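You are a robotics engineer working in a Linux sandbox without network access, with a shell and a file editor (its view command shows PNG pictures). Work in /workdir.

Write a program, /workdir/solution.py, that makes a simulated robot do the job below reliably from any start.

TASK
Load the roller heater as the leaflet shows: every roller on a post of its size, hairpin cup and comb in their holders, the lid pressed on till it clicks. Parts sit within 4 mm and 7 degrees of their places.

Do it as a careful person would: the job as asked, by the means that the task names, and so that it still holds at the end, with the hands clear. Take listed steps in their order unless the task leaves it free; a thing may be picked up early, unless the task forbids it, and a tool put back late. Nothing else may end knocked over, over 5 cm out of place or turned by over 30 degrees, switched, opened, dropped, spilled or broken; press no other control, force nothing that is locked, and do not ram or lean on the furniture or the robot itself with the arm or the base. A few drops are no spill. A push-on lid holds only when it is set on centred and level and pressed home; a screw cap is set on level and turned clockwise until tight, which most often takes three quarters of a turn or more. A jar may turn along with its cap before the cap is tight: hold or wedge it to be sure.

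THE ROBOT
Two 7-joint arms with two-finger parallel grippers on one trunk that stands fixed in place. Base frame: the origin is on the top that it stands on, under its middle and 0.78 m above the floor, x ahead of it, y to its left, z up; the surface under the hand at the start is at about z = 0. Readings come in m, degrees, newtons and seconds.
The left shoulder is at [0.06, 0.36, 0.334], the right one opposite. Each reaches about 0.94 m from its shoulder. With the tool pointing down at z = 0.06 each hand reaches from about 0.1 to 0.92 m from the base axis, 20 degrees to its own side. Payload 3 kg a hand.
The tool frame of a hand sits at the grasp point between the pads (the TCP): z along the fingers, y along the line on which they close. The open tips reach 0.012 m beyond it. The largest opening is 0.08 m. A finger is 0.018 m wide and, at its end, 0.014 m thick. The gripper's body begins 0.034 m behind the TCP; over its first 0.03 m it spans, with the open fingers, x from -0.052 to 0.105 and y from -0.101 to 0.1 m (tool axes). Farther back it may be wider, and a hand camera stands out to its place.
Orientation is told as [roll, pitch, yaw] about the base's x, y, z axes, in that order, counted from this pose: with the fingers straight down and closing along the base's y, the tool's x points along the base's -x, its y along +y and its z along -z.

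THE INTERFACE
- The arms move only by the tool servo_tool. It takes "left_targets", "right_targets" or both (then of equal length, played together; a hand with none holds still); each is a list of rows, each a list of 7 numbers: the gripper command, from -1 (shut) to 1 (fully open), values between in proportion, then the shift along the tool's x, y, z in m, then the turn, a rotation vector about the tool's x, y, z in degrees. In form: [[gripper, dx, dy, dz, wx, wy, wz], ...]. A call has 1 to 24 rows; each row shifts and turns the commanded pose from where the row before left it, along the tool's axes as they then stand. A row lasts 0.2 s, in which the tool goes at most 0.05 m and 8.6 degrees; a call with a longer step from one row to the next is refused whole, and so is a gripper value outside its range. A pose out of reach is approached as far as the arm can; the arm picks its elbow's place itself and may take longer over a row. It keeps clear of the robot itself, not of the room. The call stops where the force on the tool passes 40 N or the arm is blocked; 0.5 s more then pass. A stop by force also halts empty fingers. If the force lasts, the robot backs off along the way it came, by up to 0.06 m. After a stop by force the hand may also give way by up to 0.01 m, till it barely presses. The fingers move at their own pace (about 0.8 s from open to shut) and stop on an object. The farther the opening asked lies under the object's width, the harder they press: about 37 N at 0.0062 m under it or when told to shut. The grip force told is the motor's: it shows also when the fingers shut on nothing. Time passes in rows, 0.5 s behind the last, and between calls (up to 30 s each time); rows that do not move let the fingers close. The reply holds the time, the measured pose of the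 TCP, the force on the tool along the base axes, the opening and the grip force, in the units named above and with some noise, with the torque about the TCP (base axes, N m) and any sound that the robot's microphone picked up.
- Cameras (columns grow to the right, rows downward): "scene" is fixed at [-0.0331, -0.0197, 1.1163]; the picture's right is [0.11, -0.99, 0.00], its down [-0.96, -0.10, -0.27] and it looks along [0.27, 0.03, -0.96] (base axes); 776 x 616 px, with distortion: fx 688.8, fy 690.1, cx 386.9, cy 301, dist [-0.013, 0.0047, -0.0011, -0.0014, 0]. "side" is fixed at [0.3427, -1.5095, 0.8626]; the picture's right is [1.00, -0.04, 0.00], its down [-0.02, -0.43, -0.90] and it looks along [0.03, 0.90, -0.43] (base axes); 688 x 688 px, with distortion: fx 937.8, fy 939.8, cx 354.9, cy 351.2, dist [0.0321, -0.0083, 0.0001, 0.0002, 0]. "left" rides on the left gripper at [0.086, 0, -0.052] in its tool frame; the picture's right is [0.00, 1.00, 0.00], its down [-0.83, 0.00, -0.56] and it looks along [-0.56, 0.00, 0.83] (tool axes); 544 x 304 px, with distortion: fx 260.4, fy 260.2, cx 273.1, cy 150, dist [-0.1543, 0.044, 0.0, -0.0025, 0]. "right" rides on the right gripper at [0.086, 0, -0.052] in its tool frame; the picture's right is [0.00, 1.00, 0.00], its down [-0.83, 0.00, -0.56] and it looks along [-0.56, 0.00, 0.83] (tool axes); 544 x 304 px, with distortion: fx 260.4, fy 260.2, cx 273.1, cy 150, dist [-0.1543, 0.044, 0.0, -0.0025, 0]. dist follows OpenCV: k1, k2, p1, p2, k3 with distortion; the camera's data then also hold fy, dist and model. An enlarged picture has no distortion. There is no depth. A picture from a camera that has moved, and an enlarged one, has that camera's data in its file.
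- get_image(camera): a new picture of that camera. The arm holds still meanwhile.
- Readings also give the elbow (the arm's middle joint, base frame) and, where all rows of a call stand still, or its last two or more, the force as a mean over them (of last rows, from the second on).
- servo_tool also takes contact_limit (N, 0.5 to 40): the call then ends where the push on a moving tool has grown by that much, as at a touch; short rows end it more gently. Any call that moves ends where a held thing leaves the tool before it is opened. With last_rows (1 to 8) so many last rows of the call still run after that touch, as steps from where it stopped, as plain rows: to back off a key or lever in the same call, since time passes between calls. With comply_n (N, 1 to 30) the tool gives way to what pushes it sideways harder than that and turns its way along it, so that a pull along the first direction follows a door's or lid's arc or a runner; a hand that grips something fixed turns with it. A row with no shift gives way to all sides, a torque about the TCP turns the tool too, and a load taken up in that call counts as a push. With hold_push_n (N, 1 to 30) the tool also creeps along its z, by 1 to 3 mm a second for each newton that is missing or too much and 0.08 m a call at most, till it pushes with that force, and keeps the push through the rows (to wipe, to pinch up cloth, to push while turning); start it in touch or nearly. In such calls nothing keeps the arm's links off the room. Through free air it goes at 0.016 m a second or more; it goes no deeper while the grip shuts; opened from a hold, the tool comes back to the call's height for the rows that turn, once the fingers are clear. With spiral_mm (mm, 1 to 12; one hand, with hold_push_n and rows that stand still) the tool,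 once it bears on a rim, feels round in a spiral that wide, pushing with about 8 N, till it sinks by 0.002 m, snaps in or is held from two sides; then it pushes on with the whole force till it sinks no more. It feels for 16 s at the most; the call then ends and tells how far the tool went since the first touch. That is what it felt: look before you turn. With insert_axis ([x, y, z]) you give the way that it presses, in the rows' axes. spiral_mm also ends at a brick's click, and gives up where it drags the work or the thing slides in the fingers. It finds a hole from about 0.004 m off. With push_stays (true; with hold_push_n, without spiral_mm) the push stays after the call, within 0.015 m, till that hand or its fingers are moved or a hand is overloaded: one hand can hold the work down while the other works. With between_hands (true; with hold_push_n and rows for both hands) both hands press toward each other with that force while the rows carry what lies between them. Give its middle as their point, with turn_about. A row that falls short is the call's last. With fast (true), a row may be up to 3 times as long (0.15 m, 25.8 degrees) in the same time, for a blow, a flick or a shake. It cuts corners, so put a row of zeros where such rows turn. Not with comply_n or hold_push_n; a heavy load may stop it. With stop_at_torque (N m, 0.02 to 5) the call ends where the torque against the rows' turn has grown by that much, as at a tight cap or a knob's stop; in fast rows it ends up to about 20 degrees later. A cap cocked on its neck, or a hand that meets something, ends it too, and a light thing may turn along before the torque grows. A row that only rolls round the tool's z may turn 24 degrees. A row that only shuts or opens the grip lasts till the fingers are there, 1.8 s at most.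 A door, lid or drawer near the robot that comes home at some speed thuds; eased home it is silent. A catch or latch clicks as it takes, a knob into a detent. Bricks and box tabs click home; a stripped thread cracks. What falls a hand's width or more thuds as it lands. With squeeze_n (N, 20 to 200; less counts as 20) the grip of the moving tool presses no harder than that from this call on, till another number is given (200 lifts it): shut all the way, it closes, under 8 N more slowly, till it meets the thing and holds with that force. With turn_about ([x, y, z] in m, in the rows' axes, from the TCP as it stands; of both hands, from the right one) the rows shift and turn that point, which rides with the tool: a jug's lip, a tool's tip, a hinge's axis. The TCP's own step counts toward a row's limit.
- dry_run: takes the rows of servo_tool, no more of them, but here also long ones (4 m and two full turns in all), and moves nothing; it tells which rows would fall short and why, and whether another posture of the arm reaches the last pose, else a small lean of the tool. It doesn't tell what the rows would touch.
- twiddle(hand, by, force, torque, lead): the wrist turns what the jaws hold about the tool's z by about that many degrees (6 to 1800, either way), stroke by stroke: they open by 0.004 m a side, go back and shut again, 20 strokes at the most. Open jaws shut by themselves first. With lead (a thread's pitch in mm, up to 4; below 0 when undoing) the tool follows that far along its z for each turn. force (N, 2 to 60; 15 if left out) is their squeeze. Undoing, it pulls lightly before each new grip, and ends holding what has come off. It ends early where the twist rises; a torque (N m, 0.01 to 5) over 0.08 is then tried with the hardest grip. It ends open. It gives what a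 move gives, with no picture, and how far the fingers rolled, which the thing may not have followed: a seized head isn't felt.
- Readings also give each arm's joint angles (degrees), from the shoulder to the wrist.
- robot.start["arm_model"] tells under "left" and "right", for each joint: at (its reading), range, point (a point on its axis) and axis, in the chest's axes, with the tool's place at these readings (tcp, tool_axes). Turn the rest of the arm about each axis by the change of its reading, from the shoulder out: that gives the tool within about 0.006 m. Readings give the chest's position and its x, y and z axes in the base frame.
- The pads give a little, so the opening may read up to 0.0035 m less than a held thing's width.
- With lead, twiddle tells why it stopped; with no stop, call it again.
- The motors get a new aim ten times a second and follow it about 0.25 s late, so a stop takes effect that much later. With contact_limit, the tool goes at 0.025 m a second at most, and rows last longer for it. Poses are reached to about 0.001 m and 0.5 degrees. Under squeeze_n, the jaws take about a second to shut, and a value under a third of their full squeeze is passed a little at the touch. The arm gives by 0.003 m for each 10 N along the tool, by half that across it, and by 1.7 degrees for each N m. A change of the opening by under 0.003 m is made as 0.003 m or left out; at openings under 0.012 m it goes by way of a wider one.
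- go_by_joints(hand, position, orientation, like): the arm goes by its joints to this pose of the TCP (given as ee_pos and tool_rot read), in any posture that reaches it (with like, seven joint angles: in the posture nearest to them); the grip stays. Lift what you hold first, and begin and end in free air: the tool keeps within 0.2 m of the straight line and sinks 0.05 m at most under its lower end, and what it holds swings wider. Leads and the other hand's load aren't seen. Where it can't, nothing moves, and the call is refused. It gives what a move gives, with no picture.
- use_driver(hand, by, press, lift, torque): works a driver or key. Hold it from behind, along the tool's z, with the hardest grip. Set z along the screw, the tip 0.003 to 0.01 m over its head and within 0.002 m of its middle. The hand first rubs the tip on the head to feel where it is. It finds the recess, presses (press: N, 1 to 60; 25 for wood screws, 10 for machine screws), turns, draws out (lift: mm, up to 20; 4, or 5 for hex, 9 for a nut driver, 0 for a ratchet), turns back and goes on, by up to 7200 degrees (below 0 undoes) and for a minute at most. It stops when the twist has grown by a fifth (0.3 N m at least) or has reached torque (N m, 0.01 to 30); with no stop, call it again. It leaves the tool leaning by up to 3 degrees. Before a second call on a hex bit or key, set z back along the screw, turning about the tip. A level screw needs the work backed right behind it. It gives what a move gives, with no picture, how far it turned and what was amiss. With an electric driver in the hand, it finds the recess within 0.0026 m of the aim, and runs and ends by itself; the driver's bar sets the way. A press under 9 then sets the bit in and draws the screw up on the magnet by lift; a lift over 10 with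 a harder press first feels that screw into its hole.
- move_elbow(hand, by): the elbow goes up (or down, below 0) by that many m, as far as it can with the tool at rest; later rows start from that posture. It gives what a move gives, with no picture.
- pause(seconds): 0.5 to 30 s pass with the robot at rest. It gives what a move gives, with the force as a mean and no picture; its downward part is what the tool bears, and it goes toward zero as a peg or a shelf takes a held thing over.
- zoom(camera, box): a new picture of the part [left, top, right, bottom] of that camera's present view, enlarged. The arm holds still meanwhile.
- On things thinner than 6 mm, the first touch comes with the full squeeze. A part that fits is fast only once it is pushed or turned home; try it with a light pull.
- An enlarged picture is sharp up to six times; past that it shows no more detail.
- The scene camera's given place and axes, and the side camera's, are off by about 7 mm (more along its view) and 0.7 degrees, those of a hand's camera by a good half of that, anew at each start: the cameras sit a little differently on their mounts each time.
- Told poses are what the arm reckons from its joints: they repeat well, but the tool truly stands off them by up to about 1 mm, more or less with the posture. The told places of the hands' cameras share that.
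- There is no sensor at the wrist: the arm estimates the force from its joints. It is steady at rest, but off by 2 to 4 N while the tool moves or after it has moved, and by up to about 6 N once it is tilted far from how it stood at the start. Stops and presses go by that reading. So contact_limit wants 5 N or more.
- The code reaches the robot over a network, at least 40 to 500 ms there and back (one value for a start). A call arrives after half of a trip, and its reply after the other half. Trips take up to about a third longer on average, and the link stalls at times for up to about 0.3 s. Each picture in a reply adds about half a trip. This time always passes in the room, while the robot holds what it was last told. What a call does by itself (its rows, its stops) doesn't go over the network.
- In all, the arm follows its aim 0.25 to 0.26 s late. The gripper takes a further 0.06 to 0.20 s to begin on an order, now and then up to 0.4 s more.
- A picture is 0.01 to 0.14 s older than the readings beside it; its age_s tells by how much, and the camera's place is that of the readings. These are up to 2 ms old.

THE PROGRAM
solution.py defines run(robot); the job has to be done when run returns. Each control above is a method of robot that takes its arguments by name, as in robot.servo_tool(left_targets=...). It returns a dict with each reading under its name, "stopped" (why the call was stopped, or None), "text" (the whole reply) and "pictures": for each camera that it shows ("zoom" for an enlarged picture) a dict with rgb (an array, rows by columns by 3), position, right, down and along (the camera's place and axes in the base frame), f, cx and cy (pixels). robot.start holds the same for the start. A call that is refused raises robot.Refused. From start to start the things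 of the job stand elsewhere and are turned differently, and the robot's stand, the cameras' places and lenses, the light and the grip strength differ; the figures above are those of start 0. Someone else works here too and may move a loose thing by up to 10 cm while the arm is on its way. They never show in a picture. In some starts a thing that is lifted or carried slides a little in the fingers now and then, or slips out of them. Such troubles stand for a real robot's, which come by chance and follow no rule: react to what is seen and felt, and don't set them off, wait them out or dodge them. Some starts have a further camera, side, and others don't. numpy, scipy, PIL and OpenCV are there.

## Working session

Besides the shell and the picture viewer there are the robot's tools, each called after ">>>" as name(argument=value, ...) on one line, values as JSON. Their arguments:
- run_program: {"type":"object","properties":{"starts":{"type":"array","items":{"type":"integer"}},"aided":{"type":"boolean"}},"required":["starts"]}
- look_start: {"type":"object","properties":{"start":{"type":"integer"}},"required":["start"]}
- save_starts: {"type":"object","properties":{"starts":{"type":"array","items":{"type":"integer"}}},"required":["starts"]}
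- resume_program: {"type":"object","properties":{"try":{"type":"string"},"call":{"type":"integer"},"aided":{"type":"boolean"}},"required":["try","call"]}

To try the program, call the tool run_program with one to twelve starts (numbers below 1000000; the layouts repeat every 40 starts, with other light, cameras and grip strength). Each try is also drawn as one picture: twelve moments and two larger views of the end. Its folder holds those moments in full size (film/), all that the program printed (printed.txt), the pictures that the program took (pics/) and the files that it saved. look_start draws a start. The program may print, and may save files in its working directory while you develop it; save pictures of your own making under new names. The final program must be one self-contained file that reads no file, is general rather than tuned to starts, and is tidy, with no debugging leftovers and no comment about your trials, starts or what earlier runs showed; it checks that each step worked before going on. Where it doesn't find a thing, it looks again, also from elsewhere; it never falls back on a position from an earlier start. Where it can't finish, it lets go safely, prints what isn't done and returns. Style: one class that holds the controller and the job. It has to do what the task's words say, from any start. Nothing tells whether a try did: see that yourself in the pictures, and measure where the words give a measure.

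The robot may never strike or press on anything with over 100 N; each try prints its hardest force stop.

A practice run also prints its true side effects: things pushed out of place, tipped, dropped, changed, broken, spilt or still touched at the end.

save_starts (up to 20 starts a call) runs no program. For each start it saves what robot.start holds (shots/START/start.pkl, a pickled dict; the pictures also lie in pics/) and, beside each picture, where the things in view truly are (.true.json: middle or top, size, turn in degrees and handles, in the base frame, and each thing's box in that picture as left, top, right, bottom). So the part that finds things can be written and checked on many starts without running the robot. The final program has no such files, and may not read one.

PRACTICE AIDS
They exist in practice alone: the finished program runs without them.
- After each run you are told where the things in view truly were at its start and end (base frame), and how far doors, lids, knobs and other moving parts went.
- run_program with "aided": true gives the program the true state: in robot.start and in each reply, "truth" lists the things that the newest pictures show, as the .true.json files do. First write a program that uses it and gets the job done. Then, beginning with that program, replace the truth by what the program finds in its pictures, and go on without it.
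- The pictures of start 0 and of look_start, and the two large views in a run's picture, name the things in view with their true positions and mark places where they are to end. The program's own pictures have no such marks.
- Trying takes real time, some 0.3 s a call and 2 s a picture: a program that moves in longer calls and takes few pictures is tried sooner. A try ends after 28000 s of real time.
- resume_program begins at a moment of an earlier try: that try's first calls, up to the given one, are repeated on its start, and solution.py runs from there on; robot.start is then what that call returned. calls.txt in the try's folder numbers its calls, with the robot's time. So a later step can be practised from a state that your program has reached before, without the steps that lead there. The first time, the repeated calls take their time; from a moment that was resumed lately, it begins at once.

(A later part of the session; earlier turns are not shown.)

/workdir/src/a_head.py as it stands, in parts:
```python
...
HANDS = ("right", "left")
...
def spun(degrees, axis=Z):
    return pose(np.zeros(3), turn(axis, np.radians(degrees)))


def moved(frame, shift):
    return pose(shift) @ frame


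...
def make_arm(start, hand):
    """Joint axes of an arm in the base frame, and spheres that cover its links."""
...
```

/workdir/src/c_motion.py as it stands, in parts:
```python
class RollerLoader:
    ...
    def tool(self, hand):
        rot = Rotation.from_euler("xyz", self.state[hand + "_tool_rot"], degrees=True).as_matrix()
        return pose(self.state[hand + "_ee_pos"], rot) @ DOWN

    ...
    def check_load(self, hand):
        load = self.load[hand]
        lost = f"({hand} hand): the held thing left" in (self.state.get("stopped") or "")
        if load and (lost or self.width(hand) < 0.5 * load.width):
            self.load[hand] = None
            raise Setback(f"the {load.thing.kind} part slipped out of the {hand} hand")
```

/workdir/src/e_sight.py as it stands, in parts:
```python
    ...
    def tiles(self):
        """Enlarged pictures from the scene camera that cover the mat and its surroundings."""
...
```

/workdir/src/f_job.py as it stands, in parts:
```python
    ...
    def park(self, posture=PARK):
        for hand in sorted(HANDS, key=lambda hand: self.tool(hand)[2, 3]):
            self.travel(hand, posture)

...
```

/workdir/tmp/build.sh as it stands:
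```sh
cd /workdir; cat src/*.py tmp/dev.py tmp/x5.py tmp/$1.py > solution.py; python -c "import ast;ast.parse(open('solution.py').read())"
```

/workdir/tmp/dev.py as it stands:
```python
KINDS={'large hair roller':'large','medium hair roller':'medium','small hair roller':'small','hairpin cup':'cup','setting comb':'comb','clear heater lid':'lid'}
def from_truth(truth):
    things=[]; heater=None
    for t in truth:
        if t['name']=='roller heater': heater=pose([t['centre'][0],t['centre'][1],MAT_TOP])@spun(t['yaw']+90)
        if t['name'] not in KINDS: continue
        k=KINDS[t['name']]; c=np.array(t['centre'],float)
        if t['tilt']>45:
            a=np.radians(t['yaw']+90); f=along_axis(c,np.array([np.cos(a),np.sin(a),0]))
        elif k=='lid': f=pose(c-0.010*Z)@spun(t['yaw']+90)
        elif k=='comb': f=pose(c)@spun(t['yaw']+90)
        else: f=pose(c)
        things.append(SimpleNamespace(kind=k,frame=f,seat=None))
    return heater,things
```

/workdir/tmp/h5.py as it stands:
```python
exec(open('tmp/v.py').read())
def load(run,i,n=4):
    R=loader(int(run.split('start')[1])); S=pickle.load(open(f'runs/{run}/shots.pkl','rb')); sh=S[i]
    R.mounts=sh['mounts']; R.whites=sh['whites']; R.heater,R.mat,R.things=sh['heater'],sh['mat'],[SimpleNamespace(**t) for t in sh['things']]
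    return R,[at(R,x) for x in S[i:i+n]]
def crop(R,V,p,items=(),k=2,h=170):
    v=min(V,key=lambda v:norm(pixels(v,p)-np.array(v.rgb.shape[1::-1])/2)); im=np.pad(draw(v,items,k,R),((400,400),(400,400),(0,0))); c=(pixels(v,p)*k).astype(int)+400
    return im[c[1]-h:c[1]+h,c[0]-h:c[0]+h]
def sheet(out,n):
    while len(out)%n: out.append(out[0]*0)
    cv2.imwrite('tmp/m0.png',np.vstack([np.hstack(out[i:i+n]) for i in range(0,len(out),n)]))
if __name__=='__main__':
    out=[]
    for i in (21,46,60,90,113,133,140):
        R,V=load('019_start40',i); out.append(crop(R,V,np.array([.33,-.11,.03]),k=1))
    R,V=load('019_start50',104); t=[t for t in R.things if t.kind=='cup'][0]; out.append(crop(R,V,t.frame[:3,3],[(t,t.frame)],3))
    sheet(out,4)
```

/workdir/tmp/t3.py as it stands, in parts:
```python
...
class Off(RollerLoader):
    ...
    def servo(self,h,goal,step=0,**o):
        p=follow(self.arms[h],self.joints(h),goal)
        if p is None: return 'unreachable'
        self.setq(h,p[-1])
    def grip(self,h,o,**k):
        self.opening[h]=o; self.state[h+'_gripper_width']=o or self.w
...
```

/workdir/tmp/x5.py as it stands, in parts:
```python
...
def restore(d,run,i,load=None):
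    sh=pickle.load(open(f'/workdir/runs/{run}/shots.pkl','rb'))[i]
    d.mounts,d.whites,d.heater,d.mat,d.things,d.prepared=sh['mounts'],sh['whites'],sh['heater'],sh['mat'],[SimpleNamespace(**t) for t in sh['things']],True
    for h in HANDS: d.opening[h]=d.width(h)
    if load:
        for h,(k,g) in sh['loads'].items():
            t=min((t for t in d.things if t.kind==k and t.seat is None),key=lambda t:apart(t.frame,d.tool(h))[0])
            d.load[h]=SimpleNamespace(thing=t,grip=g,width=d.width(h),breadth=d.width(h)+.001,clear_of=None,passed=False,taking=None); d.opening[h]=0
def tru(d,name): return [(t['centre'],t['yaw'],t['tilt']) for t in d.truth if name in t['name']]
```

View /workdir/tmp/m0.png

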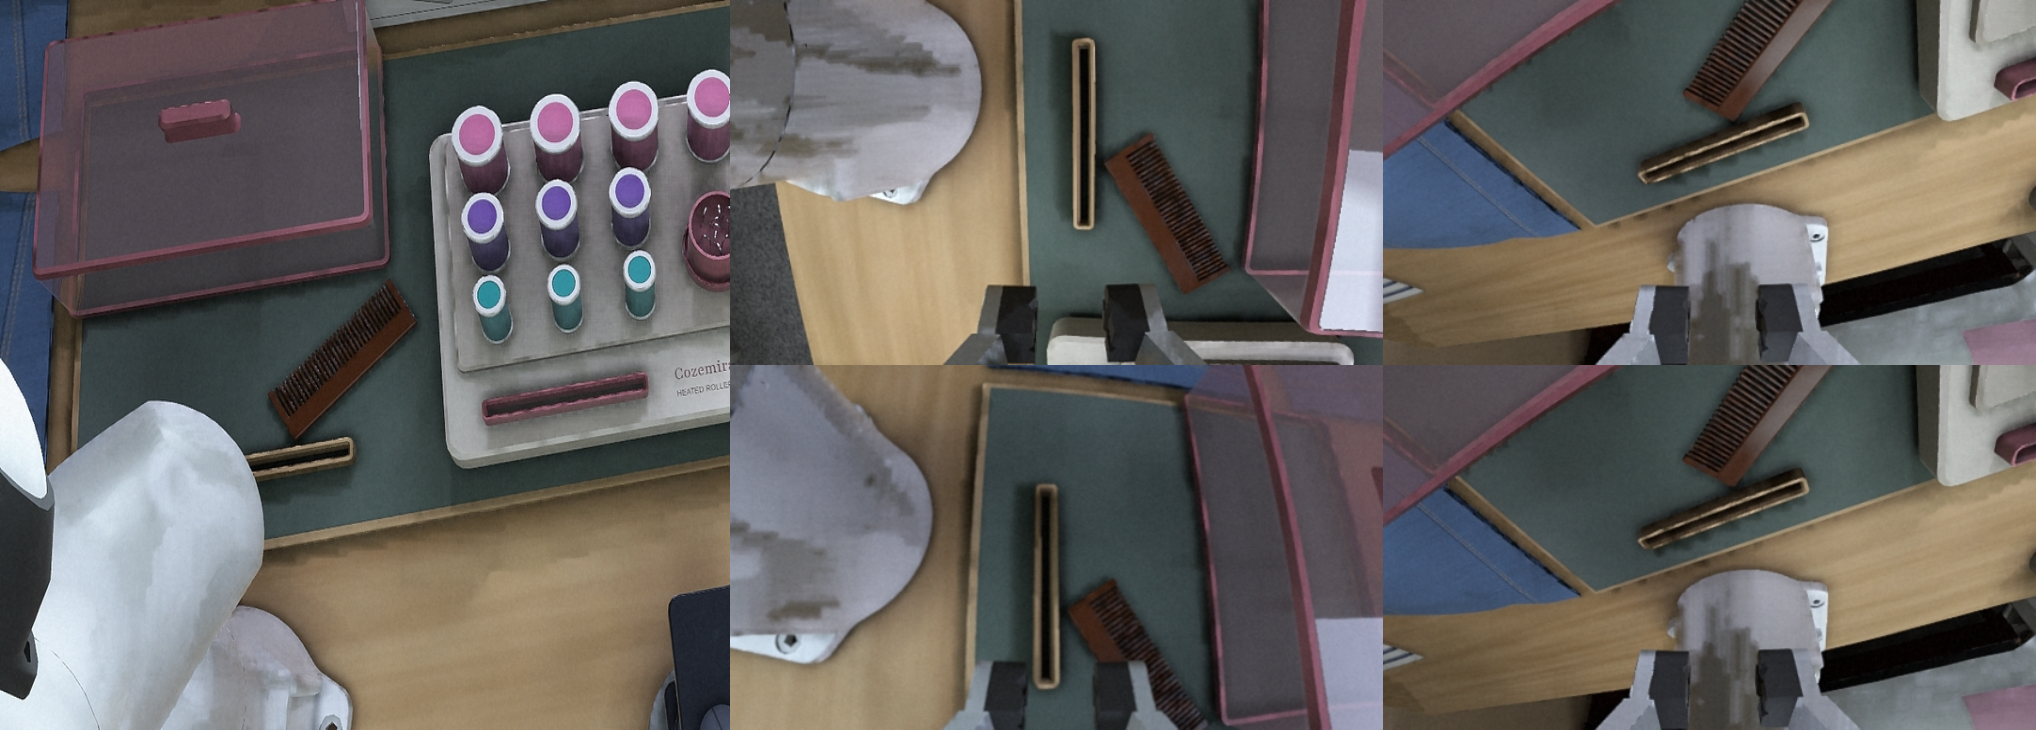

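```bash
cd /workdir; for f in runs/0{19,2*,32}_*/log.txt; do grep -B2 "slipped out" $f | grep -v "^--" | cut -c1-75 | paste -s -d'|' | sed 's/Setback: the//g; s/part slipped out of the//g; s/|  */|/g' | sed "s/hand|/hand\n/g"; done | grep . | cut -c1-190 | head -30; grep -n "get_image" runs/034_start309/calls.txt | tail -8; tail -45 runs/034_start309/calls.txt | awk '{printf "%s %s; ", $1,$4}'
```

```text
  #96 servo l {'squeeze_n': 40} t=186.7 p=[0.3423, -0.2192, 0.0618] rot=[0.|#97 servo l {} t=188.5 p=[0.3425, -0.2187, 0.1719] rot=[0.0, 0.1, -60.2] |large  left hand
  #46 servo r {'squeeze_n': 40} t=112.7 p=[0.3335, -0.0933, 0.0604] rot=[0.|#47 servo r {} t=114.4 p=[0.3333, -0.0943, 0.1702] rot=[0.1, -0.2, 30.0] |large  right hand
#278 servo l {'squeeze_n': 40} t=513.4 p=[0.3346, -0.1661, 0.0602] rot=[-|#279 servo l {} t=514.9 p=[0.3342, -0.1672, 0.1406] rot=[-0.1, -0.1, -90.|small  left hand
  #184 servo r {'squeeze_n': 40} t=337.4 p=[0.4729, -0.1722, 0.0608] rot=[-|#185 servo r {} t=338.9 p=[0.473, -0.1719, 0.1525] rot=[-0.2, -0.1, -0.2]|medium  right hand
  #164 servo l {'squeeze_n': 40} t=301.1 p=[0.2602, -0.1048, 0.0609] rot=[0|#165 servo l {} t=302.7 p=[0.2604, -0.1045, 0.1691] rot=[0.1, -0.2, -75.1|medium  left hand
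  #246 servo l {'squeeze_n': 40} t=374.9 p=[0.3394, -0.2864, 0.0604] rot=[0|#247 servo l {} t=376.6 p=[0.3403, -0.2866, 0.1703] rot=[0.0, 0.1, -89.8]|small  left hand
  #246 servo l {'squeeze_n': 40} t=446.1 p=[0.4108, -0.3361, 0.061] rot=[-0|#247 servo l {} t=448.2 p=[0.4109, -0.3363, 0.1713] rot=[0.0, 0.0, -89.7]|medium  left hand
#422 servo r {'squeeze_n': 40} t=742.4 p=[0.407, -0.1009, 0.0612] rot=[0.|#423 servo r {} t=743.8 p=[0.407, -0.1009, 0.141] rot=[0.1, -0.1, 30.1] F|small  right hand
  #47 servo r {'squeeze_n': 40} t=111.2 p=[0.3398, -0.0966, 0.0607] rot=[0.|#48 servo r {} t=112.5 p=[0.3394, -0.0967, 0.1353] rot=[0.0, 0.1, 45.2] F|large  right hand
#111 servo r {'squeeze_n': 40} t=199.8 p=[0.412, -0.1686, 0.0614] rot=[0.|#112 servo r {} t=201.2 p=[0.412, -0.1686, 0.1522] rot=[0.0, -0.3, 30.0] |large  right hand
#433 servo r {'squeeze_n': 40} t=757.8 p=[0.4126, -0.0949, 0.0604] rot=[-|#434 servo r {} t=759.4 p=[0.4122, -0.095, 0.1567] rot=[-0.1, 0.0, 30.1] |small  right hand
#557 servo r {'squeeze_n': 40} t=964.6 p=[0.1997, -0.2436, 0.0187] rot=[0|#558 servo r {} t=966.2 p=[0.1985, -0.2438, 0.1285] rot=[0.3, 43.4, 0.8] |small  right hand
  #220 servo r {'squeeze_n': 40} t=351.7 p=[0.3706, -0.1489, 0.0599] rot=[0|#221 servo r {} t=353.1 p=[0.3702, -0.1487, 0.1395] rot=[0.2, -0.1, 29.9]|small  right hand
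#545 servo l {'squeeze_n': 40} t=730.9 p=[0.4425, 0.3505, 0.1096] rot=[-0|#546 servo l {} t=732.1 p=[0.4424, 0.3506, 0.1843] rot=[-0.1, 0.0, -93.3]|lid  left hand
#800 servo l {'squeeze_n': 40} t=1034.9 p=[0.4422, 0.3512, 0.1091] rot=[0|#801 servo l {} t=1036.1 p=[0.4424, 0.3513, 0.1783] rot=[0.0, -0.1, 86.0]|lid  left hand
  #45 servo l {'squeeze_n': 40} t=101.8 p=[0.3362, -0.1961, 0.0601] rot=[0.|#46 servo l {} t=103.4 p=[0.3362, -0.1958, 0.1703] rot=[0.1, -0.2, -119.9|large  left hand
SEAT right 1 0 1.0 0.0119|#89 go_by r {} t=164.7 p=[0.4354, -0.1999, 0.179] rot=[-0.7, 0.5, 33.7] F|large  right hand
#179 servo l {'squeeze_n': 40} t=282.8 p=[0.3884, -0.2625, 0.0294] rot=[-|#180 servo l {} t=284.4 p=[0.3878, -0.2626, 0.139] rot=[0.0, -10.6, -135.|large  left hand
  #96 servo r {'squeeze_n': 40} t=181.8 p=[0.4759, -0.1052, 0.06] rot=[-0.1|#97 servo r {} t=183.0 p=[0.4749, -0.105, 0.1407] rot=[-0.2, -0.2, 44.9] |large  right hand
#301 servo l {'squeeze_n': 40} t=461.3 p=[0.2609, -0.1761, 0.0614] rot=[-|#302 servo l {} t=462.7 p=[0.2602, -0.1758, 0.1405] rot=[-0.1, -0.1, -120|small  left hand
  #186 servo r {'squeeze_n': 40} t=331.4 p=[0.372, -0.4415, 0.0609] rot=[0.|#187 servo r {} t=333.1 p=[0.3719, -0.4414, 0.1703] rot=[0.0, -0.3, -90.0|medium  right hand
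#246 servo r {'squeeze_n': 40} t=432.0 p=[0.4121, -0.4359, 0.0328] rot=[1|#247 servo r {} t=433.8 p=[0.4113, -0.436, 0.1293] rot=[1.6, -26.9, -86.4|medium  right hand
MEET|#204 go_by l {} t=395.1 p=[0.3511, -0.1485, 0.1759] rot=[0.1, -14.3, -137|medium  left hand
  #66 servo r {'squeeze_n': 25} t=148.5 p=[0.4224, -0.2526, 0.0443] rot=[0.|#67 servo r {} t=150.4 p=[0.4223, -0.2528, 0.1549] rot=[0.0, 0.0, 45.1] F|cup  right hand
#132 servo l {'squeeze_n': 25} t=261.3 p=[0.2728, -0.088, 0.0444] rot=[-0|#133 servo l {} t=263.1 p=[0.2723, -0.0874, 0.1515] rot=[0.1, -0.1, -45.0|cup  left hand
  #158 servo l {'squeeze_n': 40} t=333.3 p=[0.2283, -0.3436, 0.0604] rot=[0|#159 servo l {} t=334.8 p=[0.2283, -0.344, 0.1455] rot=[0.0, -12.1, -134.|medium  left hand
  #169 servo r {'squeeze_n': 40} t=334.0 p=[0.4763, -0.1776, 0.061] rot=[-0|#170 servo r {} t=335.8 p=[0.4762, -0.1779, 0.1711] rot=[-0.1, -0.2, -0.2|medium  right hand
#235 servo r {'squeeze_n': 40} t=439.8 p=[0.1887, 0.0694, 0.0174] rot=[0.|#236 servo r {} t=441.5 p=[0.1888, 0.0695, 0.1248] rot=[0.1, 0.2, 173.0] |medium  right hand
  #397 servo l {'squeeze_n': 40} t=746.8 p=[0.4632, 0.3258, 0.1092] rot=[-0|#398 servo l {} t=748.5 p=[0.4629, 0.3256, 0.2058] rot=[-0.1, -0.1, -89.9|lid  left hand
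MEET|#286 go_by l {} t=518.9 p=[0.1811, -0.2729, 0.1265] rot=[-0.2, -18.1, 176|small  left hand
304:304 503.1 s get_image
323:323 532.3 s get_image
326:326 536.9 s get_image
333:333 547.1 s get_image
344:344 568.4 s get_image
353:353 580.0 s get_image
356:356 583.9 s get_image
363:363 596.5 s get_image
331 go_by_joints; 332 go_by_joints; 333 get_image; 334 servo_tool; 335 servo_tool; 336 servo_tool; 337 servo_tool; 338 servo_tool; 339 servo_tool; 340 servo_tool; 341 servo_tool; 342 go_by_joints; 343 go_by_joints; 344 get_image; 345 go_by_joints; 346 go_by_joints; 347 zoom; 348 zoom; 349 zoom; 350 zoom; 351 servo_tool; 352 go_by_joints; 353 get_image; 354 dry_run; 355 servo_tool; 356 get_image; 357 servo_tool; 358 servo_tool; 359 servo_tool; 360 servo_tool; 361 go_by_joints; 362 go_by_joints; 363 get_image; 364 servo_tool; 365 servo_tool; 366 servo_tool; 367 servo_tool; 368 servo_tool; 369 servo_tool; 370 servo_tool; 371 go_by_joints; 372 zoom; 373 zoom; 374 zoom; 375 zoom; 
```

```bash
cd /workdir; for r in 032_start261 032_start249; do grep -A9 "TAKE comb" runs/$r/log.txt | cut -c1-130 | head -12; done; cat > tmp/m_k5.py <<'E'
def MAIN(d):
    import json,os
    run,i,k=json.load(open('/workdir/tmp/arg.json')); json.dump([run,i,k+1],open('/workdir/tmp/arg.json','w'))
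    s=int(run.split('start')[1])
    st0=pickle.load(open(f'/workdir/shots/{s%40}/start.pkl','rb')); d.arms={h:make_arm(st0,h) for h in HANDS}
    first=pickle.load(open(f'/workdir/runs/{run}/shots.pkl','rb'))[0]['pic']
    d.robot.start=dict(d.robot.start,pictures={'scene':first})
    restore(d,run,i,False)
    h=min(HANDS,key=d.width); d.opening[h]=0
    rng=np.random.default_rng(k)
    d.servo(h,moved(d.tool(h),[rng.normal()*.004,rng.normal()*.004,-rng.uniform(0,.03)])@spun(rng.normal()*3))
    d.grip(h,.02); d.park(); d.tiles()
    print('The comb',tru(d,'comb'))
E
sh tmp/build.sh m_k5
```

```text
TAKE comb [0.2094 0.3193 0.029 ]  right 11.6 0.0196 
  #332 servo r {} t=560.2 p=[0.3993, -0.5972, 0.5309] rot=[-0.1, -0.2, 0.1] F=[-1.8, 1.2, -0.4] T=[0.04, -0.21, 0.05] w=0.0208 g=0
  SNAP 102 right take comb
  SIGHT comb moved [-0.1  0.  -0. ] err  [0.95 1.  ]
  #338 servo r {'contact_limit': 15} t=572.6 p=[0.2091, 0.2669, 0.0859] rot=[-0.2, 35.8, -90.6] F=[-1.3, -1.3, 0.3] T=[0.2, 0.01, 
  SNAP 103 right take comb
  SIGHT comb moved [ 0.1 -0.  -0.3] err  [0.96 1.  ]
  #340 servo r {'contact_limit': 15} t=574.0 p=[0.2093, 0.2673, 0.0709] rot=[-0.2, 35.8, -90.6] F=[-1.9, -0.5, 0.5] T=[0.1, -0.09,
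  #341 servo r {'contact_limit': 10} t=575.7 p=[0.2093, 0.2669, 0.0464] rot=[-0.2, 35.8, -90.6] F=[-0.4, -0.5, -0.5] T=[0.38, -0.0
  #342 servo r {'squeeze_n': 40} t=577.1 p=[0.2095, 0.2667, 0.0463] rot=[-0.2, 35.8, -90.6] F=[-0.3, -0.5, -0.4] T=[0.34, -0.03, -
TAKE comb [0.2607 0.3192 0.0278]  right 5.2 0.0203 
  #443 servo r {} t=785.4 p=[0.3068, 0.2956, 0.1628] rot=[0.1, -12.1, 154.7] F=[0.8, -0.8, -0.3] T=[-0.11, 0.03, -0.08] w=0.0207 g
  SNAP 136 right take comb
  SIGHT comb moved [0.6 0.  0. ] err  [1. 1.]
  #449 servo r {'contact_limit': 15} t=799.0 p=[0.2613, 0.3018, 0.0855] rot=[-0.2, 0.4, 90.4] F=[-0.9, 0.3, 1.5] T=[-0.15, -0.12, 
  SNAP 137 right take comb
  SIGHT comb moved [-0.3 -0.  -0. ] err  [1. 1.]
  #451 servo r {'contact_limit': 15} t=800.8 p=[0.2612, 0.3015, 0.0696] rot=[-0.2, 0.4, 90.3] F=[0.0, 0.0, 1.9] T=[-0.03, 0.09, 0.
  #452 servo r {'contact_limit': 10} t=803.3 p=[0.2609, 0.3016, 0.0452] rot=[-0.2, 0.4, 90.3] F=[-0.3, 0.5, 1.4] T=[-0.09, -0.05, 
  #453 servo r {'squeeze_n': 40} t=804.6 p=[0.261, 0.3017, 0.0454] rot=[-0.2, 0.4, 90.3] F=[-0.4, 0.1, 2.3] T=[-0.13, -0.05, -0.15
```

```bash
cd /workdir; echo '["032_start261",103,0]' > tmp/arg.json
```

```text
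(no output)
```

>>> resume_program(try="032_start261", call=343, aided=true)

```text
start 261: the program ran to its end; ended at 592 s after 9 calls; force stops 0; side effects: none; picture: runs/035_start261/film.png
truly, at the start (base frame, m): roller heater middle [0.295, 0.04, 0.052], turned -90.0 degrees; large hair roller middle [0.267, -0.334, 0.04], turned 163.0 degrees; large hair roller middle [0.282, -0.155, 0.04], turned -90.0 degrees; large hair roller middle [0.354, -0.227, 0.04], turned -90.0 degrees; large hair roller middle [0.426, -0.155, 0.04], turned -90.0 degrees; medium hair roller middle [0.21, -0.155, 0.04], turned -90.0 degrees; medium hair roller middle [0.283, -0.298, 0.04], turned -89.0 degrees; medium hair roller middle [0.426, -0.227, 0.04], turned -90.0 degrees; small hair roller middle [0.192, -0.392, 0.04], turned -127.0 degrees; small hair roller middle [0.146, -0.193, 0.031], turned -121.0 degrees; small hair roller middle [0.354, -0.155, 0.04], turned -90.0 degrees; hairpin cup middle [0.354, -0.299, 0.032], turned -90.0 degrees; setting comb middle [0.21, 0.32, 0.029], turned -90.0 degrees; clear heater lid middle [0.355, 0.342, 0.062], turned -90.0 degrees; leaflet middle [0.61, 0.04, 0.133], turned -90.0 degrees; iron heat dial middle [0.445, -0.485, 0.085], turned to 0.0 degrees (shut 0.0, open 270.0)
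truly, at the end (base frame, m): roller heater middle [0.295, 0.04, 0.052], turned -90.0 degrees; large hair roller middle [0.367, 0.134, 0.081], turned -122.0 degrees; large hair roller middle [0.368, 0.072, 0.081], turned -90.0 degrees; large hair roller middle [0.367, 0.01, 0.081], turned -74.0 degrees; large hair roller middle [0.367, -0.052, 0.081], turned -90.0 degrees; medium hair roller middle [0.314, 0.019, 0.081], turned -15.0 degrees; medium hair roller middle [0.312, 0.134, 0.081], turned 1.0 degrees; medium hair roller middle [0.312, 0.077, 0.081], turned 45.0 degrees; small hair roller middle [0.262, 0.019, 0.081], turned 157.0 degrees; small hair roller middle [0.263, 0.076, 0.081], turned -31.0 degrees; small hair roller middle [0.262, 0.133, 0.081], turned 16.0 degrees; hairpin cup middle [0.288, -0.046, 0.073], turned -105.0 degrees; setting comb middle [0.209, 0.319, 0.029], turned -90.0 degrees; clear heater lid middle [0.413, 0.352, 0.061], turned -90.0 degrees; case lid middle [0.589, -0.85, 0.282], turned to 102.0 degrees (shut 0.0, open 102.0)
truly, parts that move: iron heat dial turns from 0 (shut) to 270 (open) degrees: 0 at the start, 0 to 0 on the way, 0 at the end; case lid turns from 0 (shut) to 102 (open) degrees: 102 at the start, 102 to 102 on the way, 102 at the end; left hasp turns from 0 (shut) to 100 (open) degrees: 100 at the start, 100 to 100 on the way, 100 at the end
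The comb [([0.209, 0.319, 0.029], -90.0, 0)]
```

>>> resume_program(try="032_start261", call=343, aided=true)

```text
start 261: the program ran to its end; ended at 592 s after 9 calls; force stops 0; side effects: none; picture: runs/036_start261/film.png
truly, at the start (base frame, m): roller heater middle [0.295, 0.04, 0.052], turned -90.0 degrees; large hair roller middle [0.267, -0.334, 0.04], turned 163.0 degrees; large hair roller middle [0.282, -0.155, 0.04], turned -90.0 degrees; large hair roller middle [0.354, -0.227, 0.04], turned -90.0 degrees; large hair roller middle [0.426, -0.155, 0.04], turned -90.0 degrees; medium hair roller middle [0.21, -0.155, 0.04], turned -90.0 degrees; medium hair roller middle [0.283, -0.298, 0.04], turned -89.0 degrees; medium hair roller middle [0.426, -0.227, 0.04], turned -90.0 degrees; small hair roller middle [0.192, -0.392, 0.04], turned -127.0 degrees; small hair roller middle [0.146, -0.193, 0.031], turned -121.0 degrees; small hair roller middle [0.354, -0.155, 0.04], turned -90.0 degrees; hairpin cup middle [0.354, -0.299, 0.032], turned -90.0 degrees; setting comb middle [0.21, 0.32, 0.029], turned -90.0 degrees; clear heater lid middle [0.355, 0.342, 0.062], turned -90.0 degrees; leaflet middle [0.61, 0.04, 0.133], turned -90.0 degrees; iron heat dial middle [0.445, -0.485, 0.085], turned to 0.0 degrees (shut 0.0, open 270.0)
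truly, at the end (base frame, m): roller heater middle [0.295, 0.04, 0.052], turned -90.0 degrees; large hair roller middle [0.367, 0.134, 0.081], turned -122.0 degrees; large hair roller middle [0.368, 0.072, 0.081], turned -90.0 degrees; large hair roller middle [0.367, 0.01, 0.081], turned -74.0 degrees; large hair roller middle [0.367, -0.052, 0.081], turned -90.0 degrees; medium hair roller middle [0.314, 0.019, 0.081], turned -15.0 degrees; medium hair roller middle [0.312, 0.134, 0.081], turned 1.0 degrees; medium hair roller middle [0.312, 0.077, 0.081], turned 45.0 degrees; small hair roller middle [0.262, 0.019, 0.081], turned 157.0 degrees; small hair roller middle [0.263, 0.076, 0.081], turned -31.0 degrees; small hair roller middle [0.262, 0.133, 0.081], turned 16.0 degrees; hairpin cup middle [0.288, -0.046, 0.073], turned -105.0 degrees; setting comb middle [0.207, 0.321, 0.029], turned -90.0 degrees; clear heater lid middle [0.413, 0.352, 0.061], turned -90.0 degrees; case lid middle [0.589, -0.85, 0.282], turned to 102.0 degrees (shut 0.0, open 102.0)
truly, parts that move: iron heat dial turns from 0 (shut) to 270 (open) degrees: 0 at the start, 0 to 0 on the way, 0 at the end; case lid turns from 0 (shut) to 102 (open) degrees: 102 at the start, 102 to 102 on the way, 102 at the end
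The comb [([0.207, 0.321, 0.029], -90.0, 11)]
```

>>> resume_program(try="032_start261", call=343, aided=true)

```text
start 261: the program ran to its end; ended at 591 s after 9 calls; force stops 0; side effects: none; picture: runs/037_start261/film.png
truly, at the start (base frame, m): roller heater middle [0.295, 0.04, 0.052], turned -90.0 degrees; large hair roller middle [0.267, -0.334, 0.04], turned 163.0 degrees; large hair roller middle [0.282, -0.155, 0.04], turned -90.0 degrees; large hair roller middle [0.354, -0.227, 0.04], turned -90.0 degrees; large hair roller middle [0.426, -0.155, 0.04], turned -90.0 degrees; medium hair roller middle [0.21, -0.155, 0.04], turned -90.0 degrees; medium hair roller middle [0.283, -0.298, 0.04], turned -89.0 degrees; medium hair roller middle [0.426, -0.227, 0.04], turned -90.0 degrees; small hair roller middle [0.192, -0.392, 0.04], turned -127.0 degrees; small hair roller middle [0.146, -0.193, 0.031], turned -121.0 degrees; small hair roller middle [0.354, -0.155, 0.04], turned -90.0 degrees; hairpin cup middle [0.354, -0.299, 0.032], turned -90.0 degrees; setting comb middle [0.21, 0.32, 0.029], turned -90.0 degrees; clear heater lid middle [0.355, 0.342, 0.062], turned -90.0 degrees; leaflet middle [0.61, 0.04, 0.133], turned -90.0 degrees; iron heat dial middle [0.445, -0.485, 0.085], turned to 0.0 degrees (shut 0.0, open 270.0)
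truly, at the end (base frame, m): roller heater middle [0.295, 0.04, 0.052], turned -90.0 degrees; large hair roller middle [0.367, 0.134, 0.081], turned -122.0 degrees; large hair roller middle [0.368, 0.072, 0.081], turned -90.0 degrees; large hair roller middle [0.367, 0.01, 0.081], turned -74.0 degrees; large hair roller middle [0.367, -0.052, 0.081], turned -90.0 degrees; medium hair roller middle [0.314, 0.019, 0.081], turned -15.0 degrees; medium hair roller middle [0.312, 0.134, 0.081], turned 1.0 degrees; medium hair roller middle [0.312, 0.077, 0.081], turned 45.0 degrees; small hair roller middle [0.262, 0.019, 0.081], turned 157.0 degrees; small hair roller middle [0.263, 0.076, 0.081], turned -31.0 degrees; small hair roller middle [0.262, 0.133, 0.081], turned 16.0 degrees; hairpin cup middle [0.288, -0.046, 0.073], turned -105.0 degrees; setting comb middle [0.235, 0.318, 0.018], turned -91.0 degrees; clear heater lid middle [0.413, 0.352, 0.061], turned -90.0 degrees; case lid middle [0.589, -0.85, 0.282], turned to 102.0 degrees (shut 0.0, open 102.0)
truly, parts that move: iron heat dial turns from 0 (shut) to 270 (open) degrees: 0 at the start, 0 to 0 on the way, 0 at the end; case lid turns from 0 (shut) to 102 (open) degrees: 102 at the start, 102 to 102 on the way, 102 at the end
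The comb [([0.235, 0.318, 0.018], -91.0, 108)]
```

>>> resume_program(try="032_start261", call=343, aided=true)

```text
start 261: the program ran to its end; ended at 592 s after 9 calls; force stops 0; side effects: none; picture: runs/038_start261/film.png
truly, at the start (base frame, m): roller heater middle [0.295, 0.04, 0.052], turned -90.0 degrees; large hair roller middle [0.267, -0.334, 0.04], turned 163.0 degrees; large hair roller middle [0.282, -0.155, 0.04], turned -90.0 degrees; large hair roller middle [0.354, -0.227, 0.04], turned -90.0 degrees; large hair roller middle [0.426, -0.155, 0.04], turned -90.0 degrees; medium hair roller middle [0.21, -0.155, 0.04], turned -90.0 degrees; medium hair roller middle [0.283, -0.298, 0.04], turned -89.0 degrees; medium hair roller middle [0.426, -0.227, 0.04], turned -90.0 degrees; small hair roller middle [0.192, -0.392, 0.04], turned -127.0 degrees; small hair roller middle [0.146, -0.193, 0.031], turned -121.0 degrees; small hair roller middle [0.354, -0.155, 0.04], turned -90.0 degrees; hairpin cup middle [0.354, -0.299, 0.032], turned -90.0 degrees; setting comb middle [0.21, 0.32, 0.029], turned -90.0 degrees; clear heater lid middle [0.355, 0.342, 0.062], turned -90.0 degrees; leaflet middle [0.61, 0.04, 0.133], turned -90.0 degrees; iron heat dial middle [0.445, -0.485, 0.085], turned to 0.0 degrees (shut 0.0, open 270.0)
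truly, at the end (base frame, m): roller heater middle [0.295, 0.04, 0.052], turned -90.0 degrees; large hair roller middle [0.367, 0.134, 0.081], turned -122.0 degrees; large hair roller middle [0.368, 0.072, 0.081], turned -90.0 degrees; large hair roller middle [0.367, 0.01, 0.081], turned -74.0 degrees; large hair roller middle [0.367, -0.052, 0.081], turned -90.0 degrees; medium hair roller middle [0.314, 0.019, 0.081], turned -15.0 degrees; medium hair roller middle [0.312, 0.134, 0.081], turned 1.0 degrees; medium hair roller middle [0.312, 0.077, 0.081], turned 45.0 degrees; small hair roller middle [0.262, 0.019, 0.081], turned 157.0 degrees; small hair roller middle [0.263, 0.076, 0.081], turned -31.0 degrees; small hair roller middle [0.262, 0.133, 0.081], turned 16.0 degrees; hairpin cup middle [0.288, -0.046, 0.073], turned -105.0 degrees; setting comb middle [0.206, 0.31, 0.024], turned -83.0 degrees; clear heater lid middle [0.413, 0.352, 0.061], turned -90.0 degrees; case lid middle [0.589, -0.85, 0.282], turned to 102.0 degrees (shut 0.0, open 102.0)
truly, parts that move: iron heat dial turns from 0 (shut) to 270 (open) degrees: 0 at the start, 0 to 0 on the way, 0 at the end; case lid turns from 0 (shut) to 102 (open) degrees: 102 at the start, 102 to 102 on the way, 102 at the end
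The comb [([0.206, 0.31, 0.024], -83.0, 90)]
```

>>> resume_program(try="032_start261", call=343, aided=true)

```text
start 261: the program ran to its end; ended at 591 s after 9 calls; force stops 0; side effects: none; picture: runs/039_start261/film.png
truly, at the start (base frame, m): roller heater middle [0.295, 0.04, 0.052], turned -90.0 degrees; large hair roller middle [0.267, -0.334, 0.04], turned 163.0 degrees; large hair roller middle [0.282, -0.155, 0.04], turned -90.0 degrees; large hair roller middle [0.354, -0.227, 0.04], turned -90.0 degrees; large hair roller middle [0.426, -0.155, 0.04], turned -90.0 degrees; medium hair roller middle [0.21, -0.155, 0.04], turned -90.0 degrees; medium hair roller middle [0.283, -0.298, 0.04], turned -89.0 degrees; medium hair roller middle [0.426, -0.227, 0.04], turned -90.0 degrees; small hair roller middle [0.192, -0.392, 0.04], turned -127.0 degrees; small hair roller middle [0.146, -0.193, 0.031], turned -121.0 degrees; small hair roller middle [0.354, -0.155, 0.04], turned -90.0 degrees; hairpin cup middle [0.354, -0.299, 0.032], turned -90.0 degrees; setting comb middle [0.21, 0.32, 0.029], turned -90.0 degrees; clear heater lid middle [0.355, 0.342, 0.062], turned -90.0 degrees; leaflet middle [0.61, 0.04, 0.133], turned -90.0 degrees; iron heat dial middle [0.445, -0.485, 0.085], turned to 0.0 degrees (shut 0.0, open 270.0)
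truly, at the end (base frame, m): roller heater middle [0.295, 0.04, 0.052], turned -90.0 degrees; large hair roller middle [0.367, 0.134, 0.081], turned -122.0 degrees; large hair roller middle [0.368, 0.072, 0.081], turned -90.0 degrees; large hair roller middle [0.367, 0.01, 0.081], turned -74.0 degrees; large hair roller middle [0.367, -0.052, 0.081], turned -90.0 degrees; medium hair roller middle [0.314, 0.019, 0.081], turned -15.0 degrees; medium hair roller middle [0.312, 0.134, 0.081], turned 1.0 degrees; medium hair roller middle [0.312, 0.077, 0.081], turned 45.0 degrees; small hair roller middle [0.262, 0.019, 0.081], turned 157.0 degrees; small hair roller middle [0.263, 0.076, 0.081], turned -31.0 degrees; small hair roller middle [0.262, 0.133, 0.081], turned 16.0 degrees; hairpin cup middle [0.288, -0.046, 0.073], turned -105.0 degrees; setting comb middle [0.235, 0.319, 0.018], turned -92.0 degrees; clear heater lid middle [0.413, 0.352, 0.061], turned -90.0 degrees; case lid middle [0.589, -0.85, 0.282], turned to 102.0 degrees (shut 0.0, open 102.0)
truly, parts that move: iron heat dial turns from 0 (shut) to 270 (open) degrees: 0 at the start, 0 to 0 on the way, 0 at the end; case lid turns from 0 (shut) to 102 (open) degrees: 102 at the start, 102 to 102 on the way, 102 at the end
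The comb [([0.235, 0.319, 0.018], -92.0, 108)]
```

```bash
cd /workdir; cat > tmp/k6.py <<'E'
__name__='x'; exec(open('tmp/h5.py').read())
out=[]
for run in sys.argv[1:]:
    R,V=load(run,0); c=[t for t in pickle.load(open(f'runs/{run}/shots.pkl','rb'))[0]['truth'] if 'comb' in t['name']]
    out.append(crop(R,V,np.array(c[0]['centre'] if c else [.21,.32,.02]),k=1,h=150))
sheet(out,5)
E
OMP_NUM_THREADS=1 python tmp/k6.py $(ls runs | tail -5)
```

```text
(no output)
```

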